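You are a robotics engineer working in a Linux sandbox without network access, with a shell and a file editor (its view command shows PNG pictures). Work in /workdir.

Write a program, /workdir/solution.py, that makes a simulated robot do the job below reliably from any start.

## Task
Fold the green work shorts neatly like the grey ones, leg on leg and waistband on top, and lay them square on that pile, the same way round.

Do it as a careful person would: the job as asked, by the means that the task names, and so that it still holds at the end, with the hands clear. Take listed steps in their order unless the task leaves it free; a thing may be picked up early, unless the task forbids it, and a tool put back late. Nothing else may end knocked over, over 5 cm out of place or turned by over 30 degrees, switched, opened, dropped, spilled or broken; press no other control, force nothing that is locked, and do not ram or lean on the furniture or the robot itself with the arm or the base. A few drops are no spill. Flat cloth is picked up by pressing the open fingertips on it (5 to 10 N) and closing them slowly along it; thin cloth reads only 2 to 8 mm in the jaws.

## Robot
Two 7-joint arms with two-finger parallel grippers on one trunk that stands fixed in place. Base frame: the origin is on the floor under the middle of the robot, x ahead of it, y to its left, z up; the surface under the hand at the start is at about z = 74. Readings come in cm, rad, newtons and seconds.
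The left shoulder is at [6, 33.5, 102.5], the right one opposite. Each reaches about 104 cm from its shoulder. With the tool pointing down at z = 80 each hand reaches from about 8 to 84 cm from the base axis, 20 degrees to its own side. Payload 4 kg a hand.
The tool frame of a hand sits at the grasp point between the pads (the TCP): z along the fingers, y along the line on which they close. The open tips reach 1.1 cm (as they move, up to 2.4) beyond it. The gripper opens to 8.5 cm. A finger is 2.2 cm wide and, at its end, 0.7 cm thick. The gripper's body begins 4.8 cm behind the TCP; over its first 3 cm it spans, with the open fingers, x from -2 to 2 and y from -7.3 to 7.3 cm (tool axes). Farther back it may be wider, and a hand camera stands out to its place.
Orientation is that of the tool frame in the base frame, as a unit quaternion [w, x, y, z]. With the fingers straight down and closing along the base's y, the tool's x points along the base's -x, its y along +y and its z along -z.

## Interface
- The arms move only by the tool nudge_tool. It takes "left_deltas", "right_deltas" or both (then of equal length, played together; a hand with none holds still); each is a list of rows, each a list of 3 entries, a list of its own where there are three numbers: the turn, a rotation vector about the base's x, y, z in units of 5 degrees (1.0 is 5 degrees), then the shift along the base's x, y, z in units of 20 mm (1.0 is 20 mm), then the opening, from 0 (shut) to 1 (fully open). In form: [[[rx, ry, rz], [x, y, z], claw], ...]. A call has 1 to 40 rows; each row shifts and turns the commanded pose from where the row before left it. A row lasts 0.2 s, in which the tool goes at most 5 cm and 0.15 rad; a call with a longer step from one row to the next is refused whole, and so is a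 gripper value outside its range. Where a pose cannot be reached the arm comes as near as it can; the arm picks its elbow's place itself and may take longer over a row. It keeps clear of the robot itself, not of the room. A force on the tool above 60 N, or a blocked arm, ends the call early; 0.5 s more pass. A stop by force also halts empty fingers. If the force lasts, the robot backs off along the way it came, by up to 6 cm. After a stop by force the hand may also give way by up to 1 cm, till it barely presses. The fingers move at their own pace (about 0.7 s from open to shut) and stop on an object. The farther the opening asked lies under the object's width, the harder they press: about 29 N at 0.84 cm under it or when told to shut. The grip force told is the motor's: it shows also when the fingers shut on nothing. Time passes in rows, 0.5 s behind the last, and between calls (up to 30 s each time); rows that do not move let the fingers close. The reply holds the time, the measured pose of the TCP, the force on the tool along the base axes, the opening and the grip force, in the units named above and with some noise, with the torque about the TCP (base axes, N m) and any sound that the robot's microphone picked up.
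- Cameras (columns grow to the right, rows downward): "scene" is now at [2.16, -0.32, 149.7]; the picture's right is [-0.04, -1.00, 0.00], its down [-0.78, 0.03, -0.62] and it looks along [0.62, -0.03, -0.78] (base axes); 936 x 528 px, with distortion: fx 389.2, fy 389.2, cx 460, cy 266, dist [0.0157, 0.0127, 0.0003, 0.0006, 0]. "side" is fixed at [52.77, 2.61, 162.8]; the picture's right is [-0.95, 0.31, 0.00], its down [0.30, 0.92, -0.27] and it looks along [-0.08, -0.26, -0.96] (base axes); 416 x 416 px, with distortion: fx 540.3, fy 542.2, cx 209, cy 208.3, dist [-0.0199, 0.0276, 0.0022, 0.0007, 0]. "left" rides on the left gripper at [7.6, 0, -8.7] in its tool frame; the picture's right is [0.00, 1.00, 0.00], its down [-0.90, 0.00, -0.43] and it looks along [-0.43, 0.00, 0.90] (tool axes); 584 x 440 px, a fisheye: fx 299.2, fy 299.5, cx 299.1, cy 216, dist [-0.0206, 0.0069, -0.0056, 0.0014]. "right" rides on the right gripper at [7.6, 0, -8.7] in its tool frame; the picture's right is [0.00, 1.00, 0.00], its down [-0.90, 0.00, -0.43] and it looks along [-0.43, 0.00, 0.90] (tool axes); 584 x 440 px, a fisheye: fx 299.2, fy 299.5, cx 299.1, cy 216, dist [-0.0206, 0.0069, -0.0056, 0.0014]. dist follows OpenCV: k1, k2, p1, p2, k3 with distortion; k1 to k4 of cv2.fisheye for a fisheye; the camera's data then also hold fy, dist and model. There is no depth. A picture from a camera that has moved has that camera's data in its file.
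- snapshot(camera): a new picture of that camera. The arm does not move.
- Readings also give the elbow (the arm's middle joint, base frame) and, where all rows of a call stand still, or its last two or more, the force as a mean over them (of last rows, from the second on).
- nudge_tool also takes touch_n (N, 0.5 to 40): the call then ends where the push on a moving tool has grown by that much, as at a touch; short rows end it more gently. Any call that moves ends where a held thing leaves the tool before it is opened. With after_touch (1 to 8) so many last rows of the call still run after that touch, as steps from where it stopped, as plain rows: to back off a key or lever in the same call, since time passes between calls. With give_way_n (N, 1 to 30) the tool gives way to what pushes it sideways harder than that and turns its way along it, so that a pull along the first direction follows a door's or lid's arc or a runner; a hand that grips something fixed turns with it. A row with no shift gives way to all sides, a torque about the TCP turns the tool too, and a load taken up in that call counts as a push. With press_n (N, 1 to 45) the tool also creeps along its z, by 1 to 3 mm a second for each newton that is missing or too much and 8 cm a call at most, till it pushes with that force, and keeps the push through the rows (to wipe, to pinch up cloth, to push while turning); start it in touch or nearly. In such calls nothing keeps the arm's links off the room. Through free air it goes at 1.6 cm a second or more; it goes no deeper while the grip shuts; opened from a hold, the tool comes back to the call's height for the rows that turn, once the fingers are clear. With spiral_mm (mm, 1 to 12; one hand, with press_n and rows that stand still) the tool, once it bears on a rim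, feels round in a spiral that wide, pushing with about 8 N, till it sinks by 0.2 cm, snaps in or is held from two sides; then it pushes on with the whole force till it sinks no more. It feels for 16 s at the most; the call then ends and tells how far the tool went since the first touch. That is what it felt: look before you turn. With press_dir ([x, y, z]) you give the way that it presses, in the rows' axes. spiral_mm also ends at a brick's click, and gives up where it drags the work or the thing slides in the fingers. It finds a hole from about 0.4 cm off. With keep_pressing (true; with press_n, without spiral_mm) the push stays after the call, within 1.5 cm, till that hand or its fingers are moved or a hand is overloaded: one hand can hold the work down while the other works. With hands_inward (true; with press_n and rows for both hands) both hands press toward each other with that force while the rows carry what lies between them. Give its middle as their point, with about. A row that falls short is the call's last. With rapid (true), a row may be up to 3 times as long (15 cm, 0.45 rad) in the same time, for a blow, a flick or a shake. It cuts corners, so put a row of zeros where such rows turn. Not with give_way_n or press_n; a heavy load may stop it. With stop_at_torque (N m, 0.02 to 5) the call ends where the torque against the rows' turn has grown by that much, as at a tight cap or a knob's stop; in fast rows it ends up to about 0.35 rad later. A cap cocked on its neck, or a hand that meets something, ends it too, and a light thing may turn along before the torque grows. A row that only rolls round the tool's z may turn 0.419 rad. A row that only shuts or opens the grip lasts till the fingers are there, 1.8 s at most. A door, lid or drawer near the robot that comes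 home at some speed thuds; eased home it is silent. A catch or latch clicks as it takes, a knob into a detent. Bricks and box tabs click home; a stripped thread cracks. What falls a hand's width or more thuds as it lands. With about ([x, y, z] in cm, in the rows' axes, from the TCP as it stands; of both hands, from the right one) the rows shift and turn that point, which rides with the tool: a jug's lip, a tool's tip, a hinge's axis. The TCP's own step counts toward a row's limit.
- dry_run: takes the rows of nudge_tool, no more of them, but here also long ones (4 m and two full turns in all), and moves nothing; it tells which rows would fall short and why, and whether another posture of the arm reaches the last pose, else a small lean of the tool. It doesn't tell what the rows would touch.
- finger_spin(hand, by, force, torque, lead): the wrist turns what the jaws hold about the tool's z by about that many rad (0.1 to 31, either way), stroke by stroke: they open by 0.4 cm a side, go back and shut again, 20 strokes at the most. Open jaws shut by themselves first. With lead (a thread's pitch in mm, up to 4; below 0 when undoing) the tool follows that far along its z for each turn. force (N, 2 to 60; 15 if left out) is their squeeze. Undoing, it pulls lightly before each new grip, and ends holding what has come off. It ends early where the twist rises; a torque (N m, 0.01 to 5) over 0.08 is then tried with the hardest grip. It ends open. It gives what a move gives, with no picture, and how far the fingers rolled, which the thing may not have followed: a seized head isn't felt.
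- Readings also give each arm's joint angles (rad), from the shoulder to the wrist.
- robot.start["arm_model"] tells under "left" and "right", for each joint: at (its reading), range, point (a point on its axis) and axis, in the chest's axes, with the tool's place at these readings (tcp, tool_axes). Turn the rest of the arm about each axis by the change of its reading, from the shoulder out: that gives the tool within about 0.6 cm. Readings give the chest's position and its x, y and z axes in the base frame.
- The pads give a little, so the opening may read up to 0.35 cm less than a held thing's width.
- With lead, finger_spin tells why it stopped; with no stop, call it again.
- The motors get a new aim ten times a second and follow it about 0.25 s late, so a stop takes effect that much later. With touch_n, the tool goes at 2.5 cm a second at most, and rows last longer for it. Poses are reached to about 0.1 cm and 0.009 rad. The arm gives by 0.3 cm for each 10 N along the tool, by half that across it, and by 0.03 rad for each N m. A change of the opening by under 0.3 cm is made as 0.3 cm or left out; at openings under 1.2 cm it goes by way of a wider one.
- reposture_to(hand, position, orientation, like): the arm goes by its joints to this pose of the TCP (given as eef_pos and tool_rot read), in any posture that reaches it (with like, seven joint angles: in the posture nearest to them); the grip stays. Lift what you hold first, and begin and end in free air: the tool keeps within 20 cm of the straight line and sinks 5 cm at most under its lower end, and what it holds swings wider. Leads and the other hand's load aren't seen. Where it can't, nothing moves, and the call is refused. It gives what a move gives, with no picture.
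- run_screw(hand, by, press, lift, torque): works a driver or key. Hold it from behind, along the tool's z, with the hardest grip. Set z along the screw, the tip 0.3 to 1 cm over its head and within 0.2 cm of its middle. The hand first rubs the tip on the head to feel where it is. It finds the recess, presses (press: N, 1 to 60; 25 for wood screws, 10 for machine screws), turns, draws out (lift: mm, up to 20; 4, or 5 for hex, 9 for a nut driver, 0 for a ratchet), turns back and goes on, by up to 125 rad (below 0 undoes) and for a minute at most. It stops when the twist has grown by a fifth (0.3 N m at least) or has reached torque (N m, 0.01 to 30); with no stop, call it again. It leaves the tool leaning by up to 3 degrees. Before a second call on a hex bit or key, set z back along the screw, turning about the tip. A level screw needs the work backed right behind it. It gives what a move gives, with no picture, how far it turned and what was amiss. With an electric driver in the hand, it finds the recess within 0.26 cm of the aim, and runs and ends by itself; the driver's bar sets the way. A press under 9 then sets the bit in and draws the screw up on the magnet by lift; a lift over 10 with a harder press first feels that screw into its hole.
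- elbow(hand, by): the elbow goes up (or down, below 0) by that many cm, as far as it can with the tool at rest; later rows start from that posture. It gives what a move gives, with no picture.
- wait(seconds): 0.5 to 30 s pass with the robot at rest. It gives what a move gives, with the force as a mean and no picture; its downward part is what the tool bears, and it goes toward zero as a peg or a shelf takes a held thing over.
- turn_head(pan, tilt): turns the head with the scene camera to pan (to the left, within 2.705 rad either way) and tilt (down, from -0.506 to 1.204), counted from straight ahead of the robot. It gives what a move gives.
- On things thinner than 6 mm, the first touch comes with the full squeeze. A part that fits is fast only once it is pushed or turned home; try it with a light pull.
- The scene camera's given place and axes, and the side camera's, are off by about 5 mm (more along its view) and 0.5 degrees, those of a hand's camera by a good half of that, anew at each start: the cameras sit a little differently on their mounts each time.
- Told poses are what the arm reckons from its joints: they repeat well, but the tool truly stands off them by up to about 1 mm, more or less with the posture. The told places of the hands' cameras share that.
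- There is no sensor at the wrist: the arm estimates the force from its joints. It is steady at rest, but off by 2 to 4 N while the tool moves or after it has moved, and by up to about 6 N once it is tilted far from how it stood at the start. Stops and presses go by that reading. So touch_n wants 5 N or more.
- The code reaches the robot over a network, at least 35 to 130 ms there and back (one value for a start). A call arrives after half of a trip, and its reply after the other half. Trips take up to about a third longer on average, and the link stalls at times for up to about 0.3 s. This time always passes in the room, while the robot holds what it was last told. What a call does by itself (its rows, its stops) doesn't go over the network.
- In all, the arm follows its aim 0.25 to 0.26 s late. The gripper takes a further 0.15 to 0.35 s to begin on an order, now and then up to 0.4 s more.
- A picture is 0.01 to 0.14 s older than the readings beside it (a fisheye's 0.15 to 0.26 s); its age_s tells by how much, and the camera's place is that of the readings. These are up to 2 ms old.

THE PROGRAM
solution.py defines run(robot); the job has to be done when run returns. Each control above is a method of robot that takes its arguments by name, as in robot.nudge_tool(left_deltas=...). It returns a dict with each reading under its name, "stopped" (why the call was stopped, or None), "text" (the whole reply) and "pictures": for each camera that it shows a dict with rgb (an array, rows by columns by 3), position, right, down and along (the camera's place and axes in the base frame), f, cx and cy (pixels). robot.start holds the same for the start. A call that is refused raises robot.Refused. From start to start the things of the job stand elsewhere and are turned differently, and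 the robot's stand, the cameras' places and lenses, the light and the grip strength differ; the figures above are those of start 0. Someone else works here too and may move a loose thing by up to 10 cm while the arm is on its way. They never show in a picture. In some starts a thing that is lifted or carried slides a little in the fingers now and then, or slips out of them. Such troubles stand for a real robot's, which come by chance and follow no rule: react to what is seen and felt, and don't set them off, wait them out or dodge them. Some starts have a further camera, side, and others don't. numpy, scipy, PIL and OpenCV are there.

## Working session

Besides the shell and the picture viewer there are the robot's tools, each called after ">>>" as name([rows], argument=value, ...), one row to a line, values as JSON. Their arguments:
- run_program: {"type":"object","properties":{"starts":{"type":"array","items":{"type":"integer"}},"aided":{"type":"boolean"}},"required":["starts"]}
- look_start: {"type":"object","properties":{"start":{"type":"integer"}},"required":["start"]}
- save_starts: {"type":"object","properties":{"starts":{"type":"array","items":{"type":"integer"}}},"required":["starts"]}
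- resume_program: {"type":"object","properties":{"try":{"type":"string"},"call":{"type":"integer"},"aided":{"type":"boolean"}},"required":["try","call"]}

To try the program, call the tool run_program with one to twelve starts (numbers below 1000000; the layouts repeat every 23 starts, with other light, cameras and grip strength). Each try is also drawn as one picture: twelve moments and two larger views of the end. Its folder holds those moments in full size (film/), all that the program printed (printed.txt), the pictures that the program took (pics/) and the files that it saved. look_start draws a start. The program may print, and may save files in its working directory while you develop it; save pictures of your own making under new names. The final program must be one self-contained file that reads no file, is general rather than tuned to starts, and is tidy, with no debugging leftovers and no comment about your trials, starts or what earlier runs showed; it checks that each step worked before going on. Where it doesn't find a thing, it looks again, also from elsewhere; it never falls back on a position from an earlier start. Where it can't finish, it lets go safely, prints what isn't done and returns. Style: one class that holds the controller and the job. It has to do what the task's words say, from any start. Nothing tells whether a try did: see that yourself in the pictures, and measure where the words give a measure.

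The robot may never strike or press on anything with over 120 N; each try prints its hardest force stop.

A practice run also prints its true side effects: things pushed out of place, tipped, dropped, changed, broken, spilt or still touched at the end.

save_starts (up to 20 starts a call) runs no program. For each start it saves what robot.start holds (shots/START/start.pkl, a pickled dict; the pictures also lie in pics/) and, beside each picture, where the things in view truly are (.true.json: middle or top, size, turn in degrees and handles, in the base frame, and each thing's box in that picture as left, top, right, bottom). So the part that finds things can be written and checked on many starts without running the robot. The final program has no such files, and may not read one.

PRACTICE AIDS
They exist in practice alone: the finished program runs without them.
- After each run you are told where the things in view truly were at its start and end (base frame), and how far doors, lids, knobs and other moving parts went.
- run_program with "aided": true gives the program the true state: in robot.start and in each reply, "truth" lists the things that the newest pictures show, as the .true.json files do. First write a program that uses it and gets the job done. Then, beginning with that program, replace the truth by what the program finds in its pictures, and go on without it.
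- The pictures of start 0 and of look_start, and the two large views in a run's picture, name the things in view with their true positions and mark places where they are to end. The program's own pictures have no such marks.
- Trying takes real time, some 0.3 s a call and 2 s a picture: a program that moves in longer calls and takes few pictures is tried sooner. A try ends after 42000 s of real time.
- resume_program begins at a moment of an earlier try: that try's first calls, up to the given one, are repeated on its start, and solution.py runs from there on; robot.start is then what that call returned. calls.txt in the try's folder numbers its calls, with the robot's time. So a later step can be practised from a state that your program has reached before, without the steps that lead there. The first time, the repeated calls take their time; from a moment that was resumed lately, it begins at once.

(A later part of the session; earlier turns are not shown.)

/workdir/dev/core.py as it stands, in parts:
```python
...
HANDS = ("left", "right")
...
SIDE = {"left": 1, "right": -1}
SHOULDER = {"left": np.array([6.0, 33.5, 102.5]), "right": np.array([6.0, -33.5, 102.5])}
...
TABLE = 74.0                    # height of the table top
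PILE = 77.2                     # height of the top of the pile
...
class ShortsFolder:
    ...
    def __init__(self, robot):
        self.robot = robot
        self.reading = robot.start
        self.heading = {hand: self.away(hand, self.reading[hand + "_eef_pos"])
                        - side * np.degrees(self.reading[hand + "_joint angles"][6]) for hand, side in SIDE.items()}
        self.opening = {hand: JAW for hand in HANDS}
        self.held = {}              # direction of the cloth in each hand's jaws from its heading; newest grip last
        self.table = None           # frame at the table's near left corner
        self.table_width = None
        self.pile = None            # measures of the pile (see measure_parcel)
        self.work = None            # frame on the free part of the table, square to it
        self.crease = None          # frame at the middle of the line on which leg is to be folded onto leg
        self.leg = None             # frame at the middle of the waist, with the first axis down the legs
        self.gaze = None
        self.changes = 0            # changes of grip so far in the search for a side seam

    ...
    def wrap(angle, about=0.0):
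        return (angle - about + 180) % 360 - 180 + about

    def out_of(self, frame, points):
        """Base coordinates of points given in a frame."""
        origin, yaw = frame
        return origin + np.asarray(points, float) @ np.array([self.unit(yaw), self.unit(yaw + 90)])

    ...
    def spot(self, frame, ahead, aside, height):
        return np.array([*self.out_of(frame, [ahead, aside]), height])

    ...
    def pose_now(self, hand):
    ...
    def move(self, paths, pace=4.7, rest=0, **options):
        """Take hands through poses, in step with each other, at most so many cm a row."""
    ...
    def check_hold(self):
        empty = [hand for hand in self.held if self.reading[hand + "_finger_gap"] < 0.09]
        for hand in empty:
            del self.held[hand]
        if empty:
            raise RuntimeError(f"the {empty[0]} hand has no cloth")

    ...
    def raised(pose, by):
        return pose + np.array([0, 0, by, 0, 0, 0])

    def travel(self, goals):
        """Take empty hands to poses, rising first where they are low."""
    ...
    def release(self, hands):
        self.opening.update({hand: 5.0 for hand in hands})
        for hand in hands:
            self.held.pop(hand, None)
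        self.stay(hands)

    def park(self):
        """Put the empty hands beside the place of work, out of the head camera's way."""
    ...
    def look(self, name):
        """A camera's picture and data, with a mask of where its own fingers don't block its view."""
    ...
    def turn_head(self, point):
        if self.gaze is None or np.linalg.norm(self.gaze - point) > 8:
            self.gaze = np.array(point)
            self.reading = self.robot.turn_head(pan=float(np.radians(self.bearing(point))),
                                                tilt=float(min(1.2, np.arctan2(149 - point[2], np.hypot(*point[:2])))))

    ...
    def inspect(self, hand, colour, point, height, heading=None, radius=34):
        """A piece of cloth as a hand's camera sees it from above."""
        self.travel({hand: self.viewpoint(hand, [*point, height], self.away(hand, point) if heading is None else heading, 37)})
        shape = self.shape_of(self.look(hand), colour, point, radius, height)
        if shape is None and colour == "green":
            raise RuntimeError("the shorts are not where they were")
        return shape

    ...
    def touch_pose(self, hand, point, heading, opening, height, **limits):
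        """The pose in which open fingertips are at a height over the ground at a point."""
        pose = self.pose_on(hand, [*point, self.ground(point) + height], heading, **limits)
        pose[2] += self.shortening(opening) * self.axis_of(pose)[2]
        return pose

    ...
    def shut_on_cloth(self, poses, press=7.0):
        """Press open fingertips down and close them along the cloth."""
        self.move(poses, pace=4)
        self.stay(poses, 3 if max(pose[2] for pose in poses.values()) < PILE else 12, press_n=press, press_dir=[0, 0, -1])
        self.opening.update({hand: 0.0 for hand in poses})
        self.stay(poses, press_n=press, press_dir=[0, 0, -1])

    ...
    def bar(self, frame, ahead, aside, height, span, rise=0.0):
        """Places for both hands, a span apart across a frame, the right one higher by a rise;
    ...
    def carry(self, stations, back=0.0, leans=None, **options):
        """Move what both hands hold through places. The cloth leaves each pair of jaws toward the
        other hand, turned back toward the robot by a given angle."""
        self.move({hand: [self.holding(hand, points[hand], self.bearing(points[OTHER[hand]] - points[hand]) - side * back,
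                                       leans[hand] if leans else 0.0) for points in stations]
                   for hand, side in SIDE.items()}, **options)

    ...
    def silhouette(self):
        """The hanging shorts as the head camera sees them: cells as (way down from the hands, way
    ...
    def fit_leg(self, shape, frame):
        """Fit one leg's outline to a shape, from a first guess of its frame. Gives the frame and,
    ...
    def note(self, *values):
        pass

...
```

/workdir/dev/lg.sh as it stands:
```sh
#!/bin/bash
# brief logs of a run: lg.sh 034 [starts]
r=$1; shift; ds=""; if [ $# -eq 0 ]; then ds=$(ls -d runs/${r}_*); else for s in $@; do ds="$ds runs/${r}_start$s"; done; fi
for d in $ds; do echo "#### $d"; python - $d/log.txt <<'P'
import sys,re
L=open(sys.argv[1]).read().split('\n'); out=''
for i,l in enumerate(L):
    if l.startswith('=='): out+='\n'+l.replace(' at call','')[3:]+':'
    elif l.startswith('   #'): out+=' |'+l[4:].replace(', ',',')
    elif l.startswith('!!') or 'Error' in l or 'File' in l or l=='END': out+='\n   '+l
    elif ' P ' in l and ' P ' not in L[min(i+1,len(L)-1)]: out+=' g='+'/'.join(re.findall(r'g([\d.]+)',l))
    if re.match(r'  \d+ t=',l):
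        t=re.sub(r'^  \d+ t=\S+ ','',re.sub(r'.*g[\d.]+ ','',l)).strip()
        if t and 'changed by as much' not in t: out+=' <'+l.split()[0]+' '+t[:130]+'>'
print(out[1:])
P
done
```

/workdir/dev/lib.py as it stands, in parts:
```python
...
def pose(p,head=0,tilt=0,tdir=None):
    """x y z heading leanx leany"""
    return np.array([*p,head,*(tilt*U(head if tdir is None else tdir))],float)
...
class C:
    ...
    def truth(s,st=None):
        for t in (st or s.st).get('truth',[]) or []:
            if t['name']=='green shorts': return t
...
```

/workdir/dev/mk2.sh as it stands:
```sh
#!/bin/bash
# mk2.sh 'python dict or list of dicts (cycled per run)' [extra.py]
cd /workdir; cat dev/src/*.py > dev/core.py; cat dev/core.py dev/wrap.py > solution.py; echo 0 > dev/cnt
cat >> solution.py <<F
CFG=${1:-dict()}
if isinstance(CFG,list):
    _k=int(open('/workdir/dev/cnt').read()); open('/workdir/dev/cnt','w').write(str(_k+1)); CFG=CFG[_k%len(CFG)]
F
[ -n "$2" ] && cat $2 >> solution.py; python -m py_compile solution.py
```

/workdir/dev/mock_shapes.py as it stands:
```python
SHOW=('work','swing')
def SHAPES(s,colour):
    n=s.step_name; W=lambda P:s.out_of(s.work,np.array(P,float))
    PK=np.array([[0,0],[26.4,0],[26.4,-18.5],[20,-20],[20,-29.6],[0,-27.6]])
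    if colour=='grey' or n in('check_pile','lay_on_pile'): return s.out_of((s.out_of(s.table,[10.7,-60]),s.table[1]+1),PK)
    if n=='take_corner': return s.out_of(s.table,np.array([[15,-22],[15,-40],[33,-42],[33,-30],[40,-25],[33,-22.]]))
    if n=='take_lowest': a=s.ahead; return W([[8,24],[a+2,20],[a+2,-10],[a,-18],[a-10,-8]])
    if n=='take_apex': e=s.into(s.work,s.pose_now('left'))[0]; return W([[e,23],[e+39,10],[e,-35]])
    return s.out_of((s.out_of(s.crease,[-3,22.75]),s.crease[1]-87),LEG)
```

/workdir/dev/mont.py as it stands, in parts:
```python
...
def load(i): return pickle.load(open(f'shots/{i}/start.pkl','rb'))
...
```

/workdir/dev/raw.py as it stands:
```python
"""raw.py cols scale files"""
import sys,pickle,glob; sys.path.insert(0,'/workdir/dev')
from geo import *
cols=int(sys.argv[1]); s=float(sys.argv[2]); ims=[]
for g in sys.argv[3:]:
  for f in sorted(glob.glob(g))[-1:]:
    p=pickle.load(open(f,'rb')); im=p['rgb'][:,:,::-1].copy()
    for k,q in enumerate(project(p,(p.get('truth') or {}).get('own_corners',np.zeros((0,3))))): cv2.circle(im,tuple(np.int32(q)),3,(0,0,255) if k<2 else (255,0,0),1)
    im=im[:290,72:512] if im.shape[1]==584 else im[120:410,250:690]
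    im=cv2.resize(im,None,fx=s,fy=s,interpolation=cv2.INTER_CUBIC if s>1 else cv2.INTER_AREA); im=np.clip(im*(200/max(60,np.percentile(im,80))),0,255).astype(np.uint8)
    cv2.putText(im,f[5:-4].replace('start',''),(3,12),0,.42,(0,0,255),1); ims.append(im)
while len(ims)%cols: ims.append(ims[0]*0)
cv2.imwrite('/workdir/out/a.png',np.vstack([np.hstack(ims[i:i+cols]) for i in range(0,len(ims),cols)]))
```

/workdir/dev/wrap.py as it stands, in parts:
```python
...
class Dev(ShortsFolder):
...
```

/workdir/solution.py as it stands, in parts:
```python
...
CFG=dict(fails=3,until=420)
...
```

View /workdir/out/a.png

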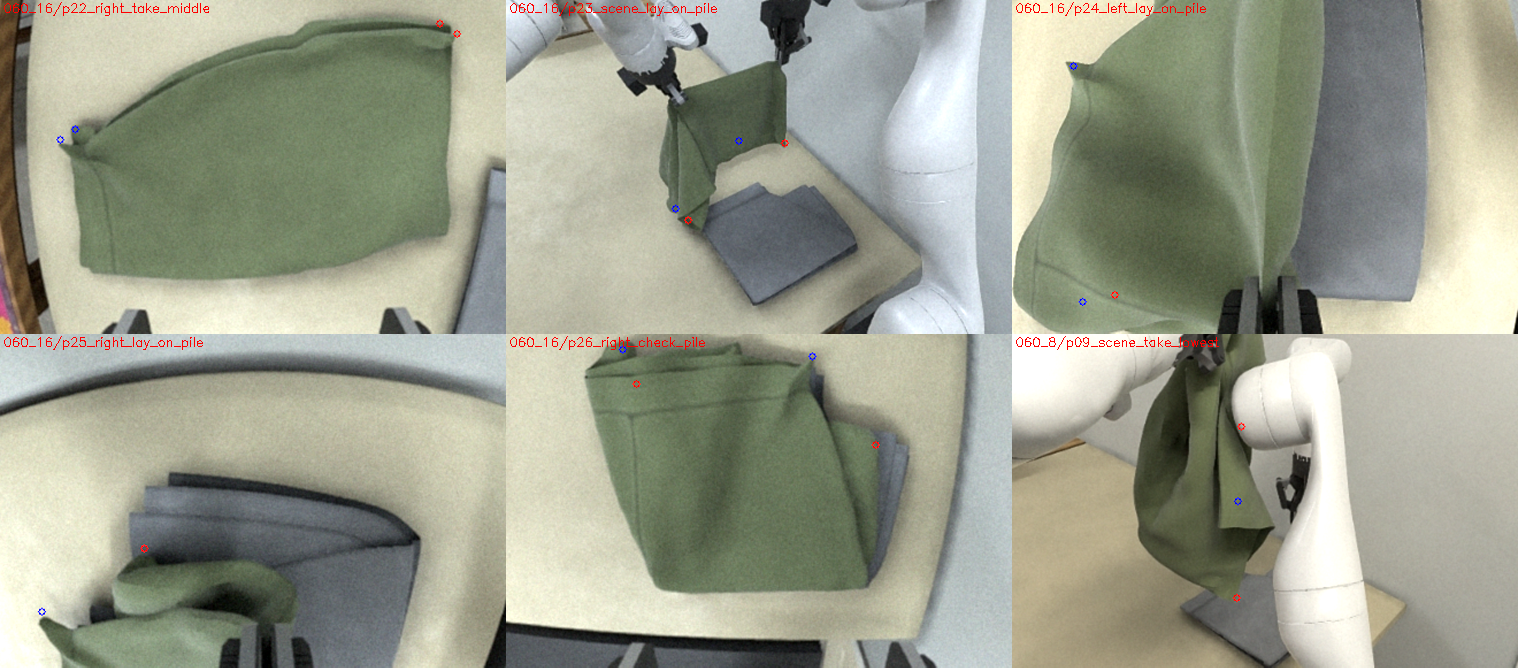

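```bash
cd /workdir && grep -l "parcel" runs/*/log.txt | while read f; do echo "$f: $(grep -B8 '# parcel' $f | grep ' P ' | tail -1 | cut -c1-150) $(grep '# parcel' $f)"; done; cat dev/mock.py; python - <<'P'
import pickle,numpy as np
t=pickle.load(open('/workdir/dev/tables.pkl','rb'))
for k in t: print(k,t[k] if not isinstance(t,list) else '')
P
python dev/raw.py 3 1.15 'runs/060_start5/p1[0-9]_scene_take_apex.pkl' 'runs/060_start5/p16_scene*.pkl' 'runs/060_start5/p17_scene*.pkl' 'runs/060_start22/p11_scene_take_apex.pkl' 'runs/060_start16/p11_scene_take_apex.pkl' 'runs/060_start22/p*_right_take_middle.pkl'
```

```text
runs/043_start5/log.txt:  
runs/049_start1/log.txt:   68 t=130/268 P l [42.0, -22.4, 76.9] F[-2, 2, 8] g1.09 r [65.2, -15.7, 76.6] F[0, -3, 8] g0.41      # parcel 24.0 612.8
runs/056_start1/log.txt:   83 t=163/260 P l [41.1, -20.4, 77.0] F[0, 1, 9] g0.8 r [64.2, -13.0, 77.0] F[2, 1, 9] g0.8      # parcel 23.0 605.2
runs/060_start16/log.txt:   81 t=152/2090 P l [41.9, 0.3, 76.9] F[2, 3, 8] g0.76 r [65.9, 3.5, 76.8] F[-2, 2, 8] g0.4      # parcel 43.5 851.5
"""kinematic mock: python dev/mock.py [layouts]"""
import sys,pickle,traceback,numpy as np,cv2
sys.path.insert(0,'/workdir/dev')
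from scipy.spatial.transform import Rotation as Rot
import core
from core import *
T=pickle.load(open('/workdir/dev/tables.pkl','rb'))
class Robot:
    class Refused(Exception): pass
    def __init__(s,n):
        s.start=pickle.load(open(f'/workdir/shots/{n}/start.pkl','rb')); s.st={k:v for k,v in s.start.items() if k!='pictures'}; s.st['stopped']=None; s.t=0; s.warn={}; s.c=None; s.limit=None
    def nudge_tool(s,**k):
        st=dict(s.st); st['stopped']=None
        H=[h for h in HANDS if h+'_deltas' in k]; n=len(k[H[0]+'_deltas']); assert 1<=n<=40 and all(len(k[h+'_deltas'])==n for h in H)
        for i in range(n):
            for h in H:
                r,d,g=k[h+'_deltas'][i]; r=np.radians(np.array(r)*5); d=np.array(d)*2
                if np.linalg.norm(r)>.15 or np.linalg.norm(d)>5 or not 0<=g<=1: raise s.Refused(f'{r} {d} {g}')
                q=st[h+'_tool_rot']; R=Rot.from_rotvec(r)*Rot.from_quat([*q[1:],q[0]]); q=R.as_quat()
                st[h+'_tool_rot']=[q[3],*q[:3]]; st[h+'_eef_pos']=p=np.array(st[h+'_eef_pos'])+d; st[h+'_finger_gap']=max(.4,g*8.5)
                w=p-30.95*R.apply([0,0,1])-SHOULDER[h]; sp=np.linalg.norm(w)
                up=np.degrees(np.arcsin(w[2]/sp)+np.arccos(np.clip((sp**2+42**2-31.4**2)/(2*sp*42),-1,1)))
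                rel=abs(s.c.wrap(s.c.heading[h]-s.c.away(h,p)))
                for name,v,lim in (('far',sp,72.5),('steep',up,84),('near',-sp,-25),('body',-np.hypot(*p[:2]),-20)):
                    if v>lim: key=(s.c.step_name,h[0],name); s.warn[key]=max(s.warn.get(key,-99),round(v))
            s.t+=.2
            if 'touch_n' in k and s.limit and np.linalg.norm(st['left_eef_pos']-st['right_eef_pos'])>s.limit: st['stopped']='touch'; break
        s.t+=.6; s.st=st; return st
    def reposture_to(s,**k): return s.st
    def turn_head(s,**k): s.t+=1; return s.st
    def snapshot(s,camera): return {'pictures':s.start['pictures']}
class Mock(ShortsFolder):
    step_name=''
    def find_table(s,c): s.table,s.table_width=T[s.n]; return True
    def poly(s,P):
        corner=P.min(0)-20; m=np.zeros(tuple(np.int32((np.ptp(P,axis=0)+40)/CELL)),np.uint8); cv2.fillPoly(m,[np.int32((P-corner)/CELL)[:,::-1]],1)
        m,o=s.largest(m); cells=corner+np.argwhere(m)*CELL
        d=cv2.distanceTransform(m,cv2.DIST_L2,5)-cv2.distanceTransform(1-m,cv2.DIST_L2,5)
        return dict(corner=corner,cells=cells,cover=cells,edge=corner+o*CELL,area=len(cells)*CELL**2,depth=cv2.GaussianBlur(d*CELL,(0,0),1.))
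    def flat(s,u): return (s.out_of(s.work,[u+17.8,27.8]),s.work[1]-90+14)
    def shape_of(s,camera,colour,centre,radius,height): return s.poly(SHAPES(s,colour))
    def silhouette(s):
        if s.step_name in('take_lowest','hand_over'): return np.array([[65,0.]])
        if s.step_name=='lay_on_pile': return np.array([[d,a] for d in np.arange(0,24,.5) for a in np.arange(-14,14,.5)])
        if 'take_apex' in s.seq: return np.array([[50,13],[20,-13.],[0 if s.span()>40 else 10,0]]+[[20,0]]*6600)
        return np.array([[44,13],[20,-13.],[15,0]])
    def note(s,*v):
        s.notes.append(v)
        if v[0]=='hang': s.ahead=v[2]
    def do(s,step):
        s.step_name=step.__name__; s.seq.append(s.step_name)
        if len(s.seq)>40: return None
        try: return step()
        except RuntimeError as e: s.robot.warn['FAIL '+s.step_name]=str(e); raise SystemExit
exec(open('/workdir/dev/mock_shapes.py').read())
if __name__=='__main__':
  for n in [int(a) for a in sys.argv[1:]] or range(23):
    r=Robot(n); c=Mock(r); r.c=c; c.n=n; c.notes=[]; c.seq=[]
    try: c.run()
    except SystemExit: pass
    print(n,f't={r.t:.0f}',c.seq[-1],*[np.round(np.hstack(v[1:4])).astype(int).tolist() for v in c.notes if v[0] in SHOW],*[f"{'.'.join(k) if isinstance(k,tuple) else k}={v}" for k,v in r.warn.items()])
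0 ((array([31.45127339, 23.28542504]), np.float64(6.0)), np.float64(98.73836419098006))
1 ((array([26. , 16.5]), np.float64(0.0)), np.float64(98.0))
2 ((array([21.05219857,  7.67856552]), np.float64(-3.0)), np.float64(98.07291504785069))
3 ((array([29.79623021, 27.00986416]), np.float64(3.0)), np.float64(97.17118139419456))
4 ((array([19.3562842 , 34.98114951]), np.float64(9.0)), np.float64(97.9283903699799))
5 ((array([28.00740016, 46.01259565]), np.float64(33.0)), np.float64(97.76556267383248))
6 ((array([44.28200168, 33.64523405]), np.float64(-12.0)), np.float64(97.35860472616419))
7 ((array([28.38490093, 24.35173202]), np.float64(10.0)), np.float64(98.8113970896085))
8 ((array([31.61264801, -2.62188059]), np.float64(-9.0)), np.float64(98.69291428048841))
9 ((array([24.79242097, 23.37265478]), np.float64(13.0)), np.float64(98.11311315366964))
10 ((array([27.91261493, 10.95741553]), np.float64(12.0)), np.float64(98.24944931631718))
11 ((array([17.51148867, 21.63337696]), np.float64(7.0)), np.float64(97.53933103241111))
12 ((array([29.67568793, 26.2832713 ]), np.float64(9.0)), np.float64(98.85624110601285))
13 ((array([23.14926103, 30.72917395]), np.float64(5.0)), np.float64(97.11938681527093))
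14 ((array([19.80453089, 15.73652465]), np.float64(-1.0)), np.float64(97.88219252419637))
15 ((array([31.81553962, 31.76426472]), np.float64(-3.0)), np.float64(98.53297784804577))
16 ((array([18.5, 36.5]), np.float64(0.0)), np.float64(97.0))
17 ((array([35.29693411, 29.83571514]), np.float64(-9.0)), np.float64(99.13537944693749))
18 ((array([22.42284868, 34.88944061]), np.float64(35.0)), np.float64(98.96019715871152))
19 ((array([32.12555988,  6.20541824]), np.float64(-13.0)), np.float64(97.98324967675983))
20 ((array([32.69004137, 12.15867408]), np.float64(-6.0)), np.float64(98.90041211602102))
21 ((array([34.72905708, 11.41869776]), np.float64(-14.0)), np.float64(97.63242125869084))
22 ((array([27.36131043,  4.55648705]), np.float64(-3.0)), np.float64(97.4240235524872))
28 ((array([29.00917768, 49.69643573]), np.float64(32.0)), np.float64(99.69394548014597))
```

View /workdir/out/a.png

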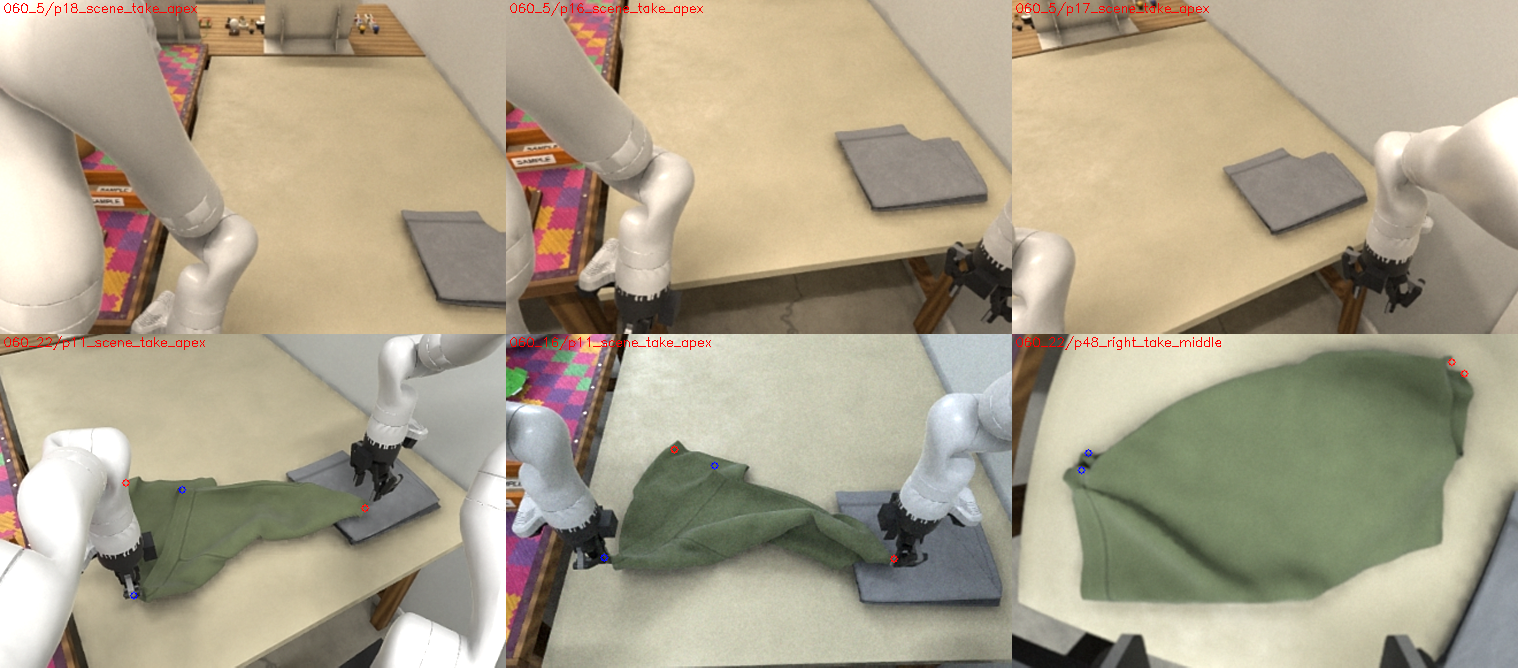

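View /workdir/runs/060_start5/film.png

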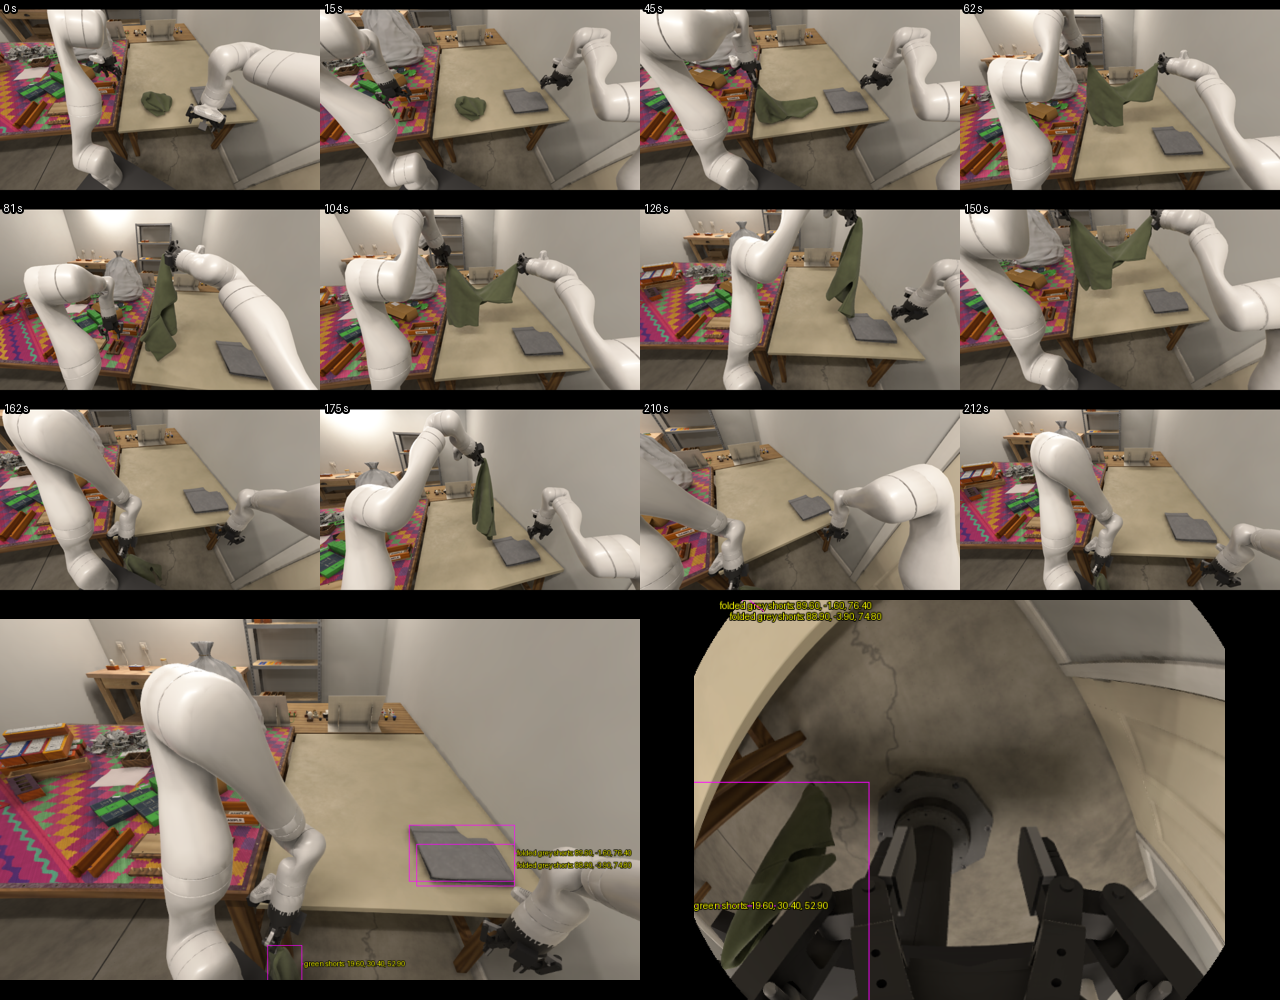

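```bash
cd /workdir && cat > dev/arms.py <<'P'
import sys,pickle,numpy as np
sys.path.insert(0,'/workdir/dev')
from core import *
def segs(r,h):
    q=r[h+'_tool_rot']; M=Rotation.from_quat([*q[1:],q[0]]); p=np.array(r[h+'_eef_pos']); e=np.array(r[h+'_elbow']); w=p+M.apply([0,0,-30.95])
    return dict(upper=(SHOULDER[h],e),fore=(e,w),wrist=(w,p+M.apply([0,0,-14])),hand=(p+M.apply([0,0,-14]),p),cam=(p+M.apply([7.6,0,-8.7]),p+M.apply([8,0,-11])))
def dist(a,b):
    t=np.linspace(0,1,25)[:,None]; A=a[0]+t*(a[1]-a[0]); B=b[0]+t*(b[1]-b[0]); return np.linalg.norm(A[:,None]-B,axis=2).min()
def report(r,n=5):
    L,R=segs(r,'left'),segs(r,'right'); return sorted((round(dist(L[a],R[b]),1),a,b) for a in L for b in R)[:n]
if __name__=='__main__':
  for f in sys.argv[1:]:
    o=pickle.load(open(f,'rb')); r=o[1]['reading'] if isinstance(o,tuple) else o['reading']; print(f,[(float(a),b,c) for a,b,c in report(r)])
    for h in HANDS: s=segs(r,h); print('  ',h,'tcp',r[h+'_eef_pos'],'wrist',s['wrist'][0].round(),'elbow',r[h+'_elbow'],'cam',s['cam'][0].round(),r[h+'_joint angles'])
P
python dev/arms.py runs/060_start22/ck79.pkl runs/060_start22/ck176.pkl runs/060_start8/ck21.pkl runs/060_start8/ck26.pkl runs/060_start16/ck81.pkl runs/056_start1/ck83.pkl runs/060_start16/p24*.pkl; grep -n "meet" runs/060_start22/calls.txt | head -3; sed -n 75,80p runs/060_start22/calls.txt | cut -c1-300; grep -rn "dry_run" dev/*.py | head -5 | cut -c1-250; python - <<'P'
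import pickle
s=pickle.load(open('/workdir/shots/0/start.pkl','rb'))
for j in s['arm_model']['right']['joints'] if 'joints' in s['arm_model']['right'] else s['arm_model']['right'].items(): print(j)
P
```

```text
runs/060_start22/ck79.pkl [(9.4, 'fore', 'upper'), (9.4, 'wrist', 'upper'), (18.8, 'fore', 'fore'), (18.8, 'wrist', 'fore'), (19.7, 'cam', 'hand')]
   left tcp [41.94, -29.91, 86.59] wrist [ 30. -31. 115.] elbow [13.2, -4.8, 119.41] cam [ 46. -30.  98.] [1.4, 1.147, 0.684, 0.682, -0.251, 1.271, -1.112]
   right tcp [65.1, -27.06, 85.09] wrist [ 65. -27. 116.] elbow [39.91, -43.78, 125.0] cam [ 72. -25.  94.] [-0.286, 1.019, -0.894, 1.185, 0.771, 1.265, -0.297]
runs/060_start22/ck176.pkl [(11.4, 'fore', 'upper'), (11.4, 'wrist', 'upper'), (19.0, 'cam', 'hand'), (19.1, 'cam', 'wrist'), (19.5, 'hand', 'upper')]
   left tcp [41.4, -29.7, 86.39] wrist [ 31. -31. 115.] elbow [13.5, -5.2, 118.49] cam [ 45. -29.  97.] [1.395, 1.169, 0.757, 0.639, -0.36, 1.337, -1.121]
   right tcp [64.13, -25.29, 85.0] wrist [ 64. -25. 116.] elbow [41.89, -47.49, 119.12] cam [ 71. -23.  94.] [-0.358, 1.18, -1.281, 1.22, 1.105, 1.449, -0.459]
runs/060_start8/ck21.pkl [(11.1, 'hand', 'fore'), (11.1, 'hand', 'upper'), (17.1, 'wrist', 'fore'), (17.1, 'wrist', 'upper'), (18.3, 'cam', 'fore')]
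   left tcp [33.49, -49.58, 140.36] wrist [ 24. -20. 143.] elbow [10.32, 7.12, 135.41] cam [ 37. -39. 137.] [1.429, 0.665, 0.515, 0.719, -0.813, 0.358, -1.674]
   right tcp [34.22, -81.21, 102.38] wrist [ 34. -81. 133.] elbow [23.3, -51.41, 136.1] cam [ 38. -88. 111.] [-0.791, 0.637, 0.513, 1.086, -0.298, 1.473, 0.206]
runs/060_start8/ck26.pkl [(11.1, 'hand', 'fore'), (11.2, 'hand', 'upper'), (17.0, 'wrist', 'fore'), (17.0, 'wrist', 'upper'), (18.3, 'cam', 'fore')]
   left tcp [33.68, -49.6, 140.28] wrist [ 24. -20. 143.] elbow [10.18, 6.81, 135.1] cam [ 37. -39. 137.] [1.435, 0.675, 0.548, 0.689, -0.78, 0.394, -1.728]
   right tcp [34.23, -81.21, 102.37] wrist [ 34. -81. 133.] elbow [23.39, -51.3, 136.09] cam [ 38. -88. 111.] [-0.785, 0.637, 0.515, 1.087, -0.291, 1.471, 0.202]
runs/060_start16/ck81.pkl [(18.3, 'fore', 'upper'), (18.3, 'wrist', 'upper'), (19.1, 'fore', 'fore'), (19.3, 'wrist', 'fore'), (20.4, 'cam', 'hand')]
   left tcp [41.89, 0.3, 76.94] wrist [ 30.  -1. 106.] elbow [21.29, 9.5, 133.82] cam [46.  1. 88.] [1.012, 0.73, 0.093, 1.96, 0.831, 0.377, -1.838]
   right tcp [65.92, 3.48, 76.85] wrist [ 66.   3. 108.] elbow [40.6, -13.39, 116.28] cam [73.  4. 86.] [0.529, 1.236, -0.052, 0.613, 0.047, 1.288, -0.442]
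runs/056_start1/ck83.pkl [(12.1, 'fore', 'upper'), (12.1, 'wrist', 'upper'), (20.5, 'cam', 'hand'), (20.7, 'cam', 'wrist'), (22.4, 'fore', 'fore')]
   left tcp [41.11, -20.42, 77.0] wrist [ 30. -24. 106.] elbow [15.3, -2.2, 123.6] cam [ 45. -19.  88.] [1.328, 1.042, 0.339, 1.185, 0.122, 0.89, -1.525]
   right tcp [64.15, -13.01, 77.0] wrist [ 64. -13. 108.] elbow [42.52, -30.09, 123.2] cam [ 71. -11.  86.] [0.096, 1.063, -0.513, 1.147, 0.506, 1.051, -0.335]
runs/060_start16/p24_left_lay_on_pile.pkl [(19.1, 'cam', 'hand'), (19.2, 'cam', 'wrist'), (24.0, 'hand', 'hand'), (25.5, 'cam', 'fore'), (26.5, 'hand', 'wrist')]
   left tcp [37.44, -24.89, 89.42] wrist [ 32. -15. 118.] elbow [32.23, 14.6, 129.8] cam [ 36. -29. 100.] [0.637, 0.876, -0.85, 1.388, 0.911, 0.848, -0.141]
   right tcp [37.86, -48.91, 89.33] wrist [ 34. -47. 120.] elbow [16.19, -35.62, 143.2] cam [ 37. -56.  98.] [-0.197, 0.248, 0.326, 2.169, -0.152, 0.602, -0.92]
75 146.9 s snapshot
76 149.6 s nudge_tool
77 149.7 s snapshot
78 153.6 s nudge_tool
79 154.4 s nudge_tool
80 155.6 s nudge_tool
dev/e5.py:25:    P(robot.dry_run(right_deltas=[[[0,0,0],[10,0,0],0]])['text'])
dev/e5.py:26:    P(robot.dry_run(right_deltas=[[[0,0,0],[0,0,5],0]]))
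('at', [-0.73985, 0.68766, -1.50186, 1.605, 0.69045, 1.49959, 2.34031])
('range', [[-3.05433, 3.05433], [-2.19911, 2.19911], [-3.05433, 3.05433], [0.03491, 2.53073], [-3.05433, 3.05433], [-2.04204, 2.04204], [-3.05433, 3.05433]])
('point', [[6.0, -33.0, -12.84], [5.64, -33.4, 0.0], [15.07, -42.87, 16.26], [24.6, -51.51, 32.92], [38.76, -36.24, 31.86], [46.11, -28.65, 31.12], [46.15, -28.66, 14.37]])
('axis', [[0.0, 0.0, 1.0], [0.6741, 0.7386, 0.0], [-0.4688, 0.4279, -0.7728], [-0.523, 0.5706, 0.6332], [-0.6954, -0.7152, 0.0701], [-0.7171, 0.697, -0.0027], [-0.0027, 0.0011, 1.0]])
('slides', [False, False, False, False, False, False, False])
('tcp', [46.19, -28.67, 0.17])
('tool_axes', [[-1.0, 0.0016, -0.0027], [0.0016, 1.0, -0.0011], [0.0027, -0.0011, -1.0]])
```

```bash
cd /workdir && grep -rn -i "dry" runs/00*/*.txt | cut -c1-900 | head; cat dev/mock_shapes.py; sed -n '/== take_apex at call 109/,+3p' runs/060_start22/log.txt | cut -c1-400
```

```text
runs/008_start11/calls.txt:45:45 60.3 s dry_run
runs/008_start11/calls.txt:46:46 60.4 s dry_run
SHOW=('work','swing')
def SHAPES(s,colour):
    n=s.step_name; W=lambda P:s.out_of(s.work,np.array(P,float))
    PK=np.array([[0,0],[26.4,0],[26.4,-18.5],[20,-20],[20,-29.6],[0,-27.6]])
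    if colour=='grey' or n in('check_pile','lay_on_pile'): return s.out_of((s.out_of(s.table,[10.7,-60]),s.table[1]+1),PK)
    if n=='take_corner': return s.out_of(s.table,np.array([[15,-22],[15,-40],[33,-42],[33,-30],[40,-25],[33,-22.]]))
    if n=='take_lowest': a=s.ahead; return W([[8,24],[a+2,20],[a+2,-10],[a,-18],[a-10,-8]])
    if n=='take_apex': e=s.into(s.work,s.pose_now('left'))[0]; return W([[e,23],[e+39,10],[e,-35]])
    return s.out_of((s.out_of(s.crease,[-3,22.75]),s.crease[1]-87),LEG)
== take_apex at call 109 t=208
  110 t=213/2745  l [56.9, -8.6, 95.2] F[-1, 0, 0] g0.0 r [53.4, -63.7, 95.0] F[2, 0, 1] g0.33 stopped in row 21 (left hand): the held thing left the tool; the commanded pose is now the measured one stopped in row 21 (left hand): the held thing left the tool; the commanded pose is now the measured one 
!! FAIL the left hand has no cloth
== recover at call 110 t=213
```

```bash
cd /workdir && ls runs/008_start11 | head -30; tail -n 8 runs/008_start11/log.txt runs/008_start11/printed.txt 2>/dev/null | cut -c1-1500
```

```text
calls.txt
film.png
kin.pkl
log.txt
p01_right.pkl
p02_left.pkl
p03_right.pkl
printed.txt
solution.py
==> runs/008_start11/log.txt <==
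chest axes: [[1.0, 0.0, 0.0], [0.0, 1.0, 0.0], [0.0, 0.0, 1.0]]
head pan, tilt: [0.086, 1.03]
[h] t=63.8 real=52 | l [64.97, 11.94, 80.01] F[-1.7, -0.5, 0.6] gap 8.52 | r [61.77, -31.29, 81.55] F[1.0, 0.9, -1.5] gap 0.0 
[h] t=65.2 real=53 | l [64.98, 11.94, 79.99] F[-1.7, -0.4, 0.4] gap 8.52 | r [53.26, -40.64, 85.93] F[0.6, 1.4, -1.3] gap 0.0 
[h] t=66.6 real=54 | l [64.98, 11.94, 80.0] F[-1.7, -0.6, 0.1] gap 8.52 | r [44.99, -49.94, 89.9] F[0.2, -0.2, -0.3] gap 0.0 
[i] t=69.0 real=56 | l [58.31, 21.24, 89.95] F[0.0, 0.3, 0.3] gap 8.52 | r [46.73, -36.8, 101.62] F[0.1, -0.4, -1.1] gap 0.0 
[i] t=70.6 real=58 | l [51.7, 30.65, 100.09] F[1.1, -0.7, 0.4] gap 8.52 | r [48.26, -23.19, 113.3] F[-0.8, -1.4, -2.4] gap 0.0 
[i] t=72.2 real=59 | l [44.99, 40.04, 109.95] F[-0.5, -0.1, 0.2] gap 8.52 | r [50.09, -10.05, 125.09] F[1.3, -0.9, -2.0] gap 0.0 

==> runs/008_start11/printed.txt <==
```

```bash
cd /workdir && grep -n -i -E "would|moved|posture" runs/008_start11/log.txt | cut -c1-1500 | head
```

```text
71:right hand would fall short: row 1 (row 1: joint 4 at its end (1 is at the shoulder); short by 11.5 cm and 0.0 rad; no clear posture reaches the last pose from here)
```

```bash
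cd /workdir && sed -n 68,100p runs/008_start11/log.txt | cut -c1-1800
```

```text
chest position: [-0.0, 0.0, 102.49]
chest axes: [[1.0, 0.0, 0.0], [0.0, 1.0, 0.0], [0.0, 0.0, 1.0]]
head pan, tilt: [0.086, 1.028]
right hand would fall short: row 1 (row 1: joint 4 at its end (1 is at the shoulder); short by 11.5 cm and 0.0 rad; no clear posture reaches the last pose from here)
{'stopped': None, 'text': 'every row is in reach', 'every row is in reach': '', 'truth': [{'name': 'green shorts', 'centre': [44.3, -2.2, 77.3], 'corners': [[57.2, -6.6, 75.0], [46.7, 10.5, 74.2], [32.1, -6.6, 74.3], [46.2, -15.6, 74.8]], 'top_z': 86.1, 'own_corners': [[39.4, -1.7, 74.1], [41.4, -13.4, 74.1], [52.4, -13.4, 74.4], [53.1, 1.7, 74.3]], 'lies_open': 0.19, 'neck': [47.3, -9.5, 74.1]}, {'name': 'sample box', 'centre': [52.6, 40.9, 82.6], 'size': [20.0, 10.0, 5.2], 'yaw': -84.0, 'tilt': 0, 'foot_top_z': [80.0, 85.2]}, {'name': 'folded grey shorts', 'centre': [50.1, -50.3, 76.4], 'size': [31.7, 27.8, 1.6], 'yaw': -83.0, 'tilt': 0, 'foot_top_z': [75.6, 77.2]}, {'name': 'folded grey shorts', 'centre': [48.4, -52.0, 74.8], 'size': [31.7, 27.8, 1.6], 'yaw': -85.0, 'tilt': 0, 'foot_top_z': [73.7, 75.8]}, {'name': 'notched end', 'centre': [34.3, 38.5, 82.5], 'size': [0.8, 8.5, 4.2], 'yaw': -84.0, 'tilt': 0, 'foot_top_z': [80.4, 84.6]}, {'name': 'plain end', 'centre': [33.8, 43.3, 82.5], 'size': [0.8, 8.5, 4.2], 'yaw': -84.0, 'tilt': 0, 'foot_top_z': [80.4, 84.6]}], 'pictures': {}}
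[elbow] t=61.7 real=50 | l [64.98, 11.93, 80.01] F[-1.9, -0.1, 0.9] gap 8.52 | r [70.01, -21.93, 77.46] F[0.2, -0.4, -1.1] gap 0.0  right hand out of reach, approached as far as the arm can: row 1
clock: 61.7
left_eef_pos: [64.98, 11.93, 80.01]
left_tool_rot: [0.002, 1.0, 0.0, 0.002]
left_wrist_force: [-1.9, -0.1, 0.9]
left_moment: [0.03, -0.5, -0.03]
left_finger_gap: 8.52
left_grip_force: 0.1
left_joint angles: [0.044, 1.1, -0.737, 1.073, 0.696, 1.194, -0.731]
left_elbow: [43.31, 32.09, 121.97]
right_eef_pos: [70.01, -21.93, 77.46]
right_tool_rot: [0.0, 1.0, 0.002, -0.001]
right_wrist_force: [0.2, -0.4, -1.1]
right_moment: [0.04, 0.24, 0.06]
right_finger_gap: 0.0
right_grip_force: 32.3
right_joint angles: [0.246, 1.073, 0.194, 0.972, -0.19, 1.115, -0.061]
right_elbow: [42.1, -24.5, 122.39]
right hand out of reach, approached as far as the arm can: row 1
chest position: [-0.0, 0.0, 102.49]
chest axes: [[1.0, 0.0, 0.0], [0.0, 1.0, 0.0], [0.0, 0.0, 1.0]]
head pan, tilt: [0.086, 1.03]
[h] t=63.8 real=52 | l [64.97, 11.94, 80.01] F[-1.7, -0.5, 0.6] gap 8.52 | r [61.77, -31.29, 81.55] F[1.0, 0.9, -1.5] gap 0.0 
[h] t=65.2 real=53 | l [64.98, 11.94, 79.99] F[-1.7, -0.4, 0.4] gap 8.52 | r [53.26, -40.64, 85.93] F[0.6, 1.4, -1.3] gap 0.0 
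[h] t=66.6 real=54 | l [64.98, 11.94, 80.0] F[-1.7, -0.6, 0.1] gap 8.52 | r [44.99, -49.94, 89.9] F[0.2, -0.2, -0.3] gap 0.0 
[i] t=69.0 real=56 | l [58.31, 21.24, 89.95] F[0.0, 0.3, 0.3] gap 8.52 | r [46.73, -36.8, 101.62] F[0.1, -0.4, -1.1] gap 0.0 
[i] t=70.6 real=58 | l [51.7, 30.65, 100.09] F[1.1, -0.7, 0.4] gap 8.52 | r [48.26, -23.19, 113.3] F[-0.8, -1.4, -2.4] gap 0.0 
[i] t=72.2 real=59 | l [44.99, 40.04, 109.95] F[-0.5, -0.1, 0.2] gap 8.52 | r [50.09, -10.05, 125.09] F[1.3, -0.9, -2.0] gap 0.0 
```

```bash
cd /workdir && cat > dev/x7.py <<'P'
def take_middle(self):
    self.park()
    shape = self.inspect("right", "green", self.out_of(self.leg, [24, 14]), TABLE + 0.7, self.leg[1] + 90)
    self.leg, depths = self.fit_leg(shape, self.leg)
    self.note("half", shape["area"], CFG)
    self.opening.update(left=CFG['ol'], right=CFG['o'])
    down = self.pile["length"] - 0.6 + CFG.get('dd',0)
    poses = {hand: self.touch_pose(hand, self.out_of(self.leg, [down, out]), self.leg[1] + 90 + turn, self.opening[hand], 1.0, give=0, preferred=lean, reverse=100)
             for hand, out, turn, lean in (("left", CFG.get('outl',2.2), CFG.get('tl',0), CFG.get('ll',22)), ("right", CFG.get('out',25.4), CFG.get('tr',0), CFG.get('lr',0)))}
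    self.note('poses',*poses.values())
    self.travel({hand: self.raised(pose, 8) for hand, pose in poses.items()})
    self.shut_on_cloth(poses, CFG.get('F',8.0))
    self.held = {hand: self.leg[1] + 90 * SIDE[hand] - pose[3] for hand, pose in poses.items()}
    self.check_hold()
    self.look('right'); self.look('left')
    self.move({hand: self.raised(self.pose_now(hand), 14) for hand in HANDS}, pace=3.5)
    self.turn_head(self.spot(self.leg,24,14,80)); self.look('scene'); self.look('right')
    C=np.array(self.robot.truth['own_corners']); miss=max(np.linalg.norm(C[0]-C[1]),np.linalg.norm(C[2]-C[3]))
    self.note('apart',miss)
    if miss>5 or CFG.get('only'): raise SystemExit
    return self.lay_on_pile
Dev.take_middle=take_middle
def lay_on_pile(self):
    def ridge(frame, ahead, height):
        return self.bar(frame, ahead, -span / 2, height, span)
    span, leans, pile = self.span(), {"left": 22, "right": 8}, self.pile["frame"]
    start, end = (self.pose_now("left")[:2], self.leg[1] + 180), (self.out_of(pile, [CFG['o']/2-.3, -CFG.get('outl',2.2)]), pile[1])
    runway = end
    over = self.out_of(runway, [27, 0])
    self.carry([ridge(start, 0, 104)]
               + [ridge((start[0] + share * (over - start[0]), start[1] + share * self.wrap(runway[1] - start[1])), 0, 108)
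                  for share in (0.33, 0.67, 1)], leans=leans, pace=3.5, rest=3)
    cells = self.silhouette()
    self.note("parcel", cells[:, 0].max(), len(cells) / 4)
    k=(CFG['o']-5.5)/2
    self.carry([ridge(runway, 27-k, 103-k), ridge(runway, 17.5-k, 95-k), ridge(end, 6, 87), ridge(end, 0, PILE + 2.3)], leans=leans, pace=3)
    self.release(HANDS)
    return self.check_pile
Dev.lay_on_pile=lay_on_pile
P
bash dev/mk2.sh "[dict({'try':'060_start16'},call=67,stop=['take_middle']),dict({'try':'060_start16'},call=72,o=8.0,ol=8.0,tl=-45,outl=3),dict({'try':'060_start16'},call=72,o=5.5,ol=5.5,lr=22,out=25.9,tl=-45,outl=2.6)]" dev/x7.py
```

```text
(no output)
```

>>> resume_program(try="060_start16", call=67, aided=true)

```text
start 16: the program ran to its end; ended at 131 s after 5 calls; force stops 0; side effects: ws shorts is still touched; picture: runs/061_start16/film.png
truly, at the start (base frame, cm): green shorts middle [46.4, 11.0, 77.3], its own corners (two of the hem, then the upper outer ends) [[41.6, 10.5, 74.1], [45.6, -0.6, 74.1], [56.4, 1.3, 74.4], [54.5, 16.3, 74.3]], the middle of its top edge [50.7, 4.3, 74.1], 19% lying open; sample box middle [55.3, 51.8, 82.6], turned -90.0 degrees; notched end middle [36.8, 51.4, 82.5], turned -90.0 degrees; plain end middle [36.8, 56.2, 82.5], turned -90.0 degrees; folded grey shorts middle [42.9, -38.6, 76.4], turned -89.0 degrees; folded grey shorts middle [41.0, -40.1, 74.8], turned -91.0 degrees
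truly, at the end (base frame, cm): green shorts middle [53.6, 5.5, 74.8], its own corners (two of the hem, then the upper outer ends) [[72.5, -14.5, 74.9], [71.2, -16.0, 77.0], [55.8, 28.6, 76.7], [57.0, 27.7, 74.5]], the middle of its top edge [40.2, 27.8, 74.2], 47% lying open; sample box middle [55.3, 51.8, 82.6], turned -90.0 degrees; notched end middle [36.8, 51.4, 82.5], turned -90.0 degrees; folded grey shorts middle [42.9, -38.6, 76.4], turned -89.0 degrees; folded grey shorts middle [41.0, -40.1, 74.8], turned -91.0 degrees
```

>>> resume_program(try="060_start16", call=72, aided=true)

```text
start 16: the program ran to its end; ended at 174 s after 23 calls; force stops 0; side effects: none; picture: runs/062_start16/film.png
truly, at the start (base frame, cm): green shorts middle [46.4, 11.0, 77.3], its own corners (two of the hem, then the upper outer ends) [[41.6, 10.5, 74.1], [45.6, -0.6, 74.1], [56.4, 1.3, 74.4], [54.5, 16.3, 74.3]], the middle of its top edge [50.7, 4.3, 74.1], 19% lying open; sample box middle [55.3, 51.8, 82.6], turned -90.0 degrees; notched end middle [36.8, 51.4, 82.5], turned -90.0 degrees; plain end middle [36.8, 56.2, 82.5], turned -90.0 degrees; folded grey shorts middle [42.9, -38.6, 76.4], turned -89.0 degrees; folded grey shorts middle [41.0, -40.1, 74.8], turned -91.0 degrees
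truly, at the end (base frame, cm): green shorts middle [42.2, -36.0, 78.3], its own corners (two of the hem, then the upper outer ends) [[49.1, -53.6, 78.1], [46.6, -50.9, 77.7], [57.0, -40.2, 80.5], [56.4, -42.0, 77.6]], the middle of its top edge [57.9, -24.5, 77.1], 31% lying open; folded grey shorts middle [42.9, -38.6, 76.4], turned -89.0 degrees; folded grey shorts middle [41.0, -40.1, 74.8], turned -91.0 degrees; sample box middle [55.3, 51.8, 82.6], turned -90.0 degrees
```

>>> resume_program(try="060_start16", call=72, aided=true)

```text
start 16: the program ran to its end; ended at 178 s after 23 calls; force stops 0; side effects: none; picture: runs/063_start16/film.png
truly, at the start (base frame, cm): green shorts middle [46.4, 11.0, 77.3], its own corners (two of the hem, then the upper outer ends) [[41.6, 10.5, 74.1], [45.6, -0.6, 74.1], [56.4, 1.3, 74.4], [54.5, 16.3, 74.3]], the middle of its top edge [50.7, 4.3, 74.1], 19% lying open; sample box middle [55.3, 51.8, 82.6], turned -90.0 degrees; notched end middle [36.8, 51.4, 82.5], turned -90.0 degrees; plain end middle [36.8, 56.2, 82.5], turned -90.0 degrees; folded grey shorts middle [42.9, -38.6, 76.4], turned -89.0 degrees; folded grey shorts middle [41.0, -40.1, 74.8], turned -91.0 degrees
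truly, at the end (base frame, cm): green shorts middle [44.9, -29.6, 78.0], its own corners (two of the hem, then the upper outer ends) [[60.8, -25.7, 74.1], [48.4, -49.8, 78.2], [56.0, -42.0, 78.5], [57.3, -17.1, 74.2]], the middle of its top edge [57.8, -24.2, 79.0], 36% lying open; folded grey shorts middle [42.9, -38.6, 76.4], turned -89.0 degrees; folded grey shorts middle [41.0, -40.1, 74.8], turned -91.0 degrees; sample box middle [55.3, 51.8, 82.6], turned -90.0 degrees
```

```bash
cd /workdir; ls -d runs/06*; for r in 061 062 063; do bash dev/lg.sh $r; done
```

```text
runs/060_start16
runs/060_start22
runs/060_start5
runs/060_start8
runs/061_start16
runs/062_start16
runs/063_start16
#### runs/061_start16
fold_legs 67 t=0: | close [16.6,24.1] [28.8,-20.2] 46.0
take_middle 72 t=131:
   END
#### runs/062_start16
take_middle 72 t=0: | half 1158.2 {'try': '060_start16','call': 72,'o': 8.0,'ol': 8.0,'tl': -45,'outl': 3} | poses [43.5,0.8,74.4,-38.4,17.2,-13.7] [65.8,3.3,73.9,6.6,0.0,0.0] g=0.6/1.04 | apart 2.7
lay_on_pile 85 t=150: | parcel 25.0 651.2
check_pile 90 t=164: | final [0.5,0.8] -1.2 27.6 30.8 3.1
   END
#### runs/063_start16
take_middle 72 t=0: | half 1160.0 {'try': '060_start16','call': 72,'o': 5.5,'ol': 5.5,'lr': 22,'out': 25.9,'tl': -45,'outl': 2.6} | poses [43.2,0.6,75.0,-38.4,17.3,-13.7] [66.3,3.3,75.0,6.6,21.9,2.5] g=0.44/0.44 | apart 3.6
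lay_on_pile 85 t=153: | parcel 35.5 737.0
check_pile 90 t=166: | final [-2.8,1.0] 10.8 30.9 30.8 -18.4
   END
```

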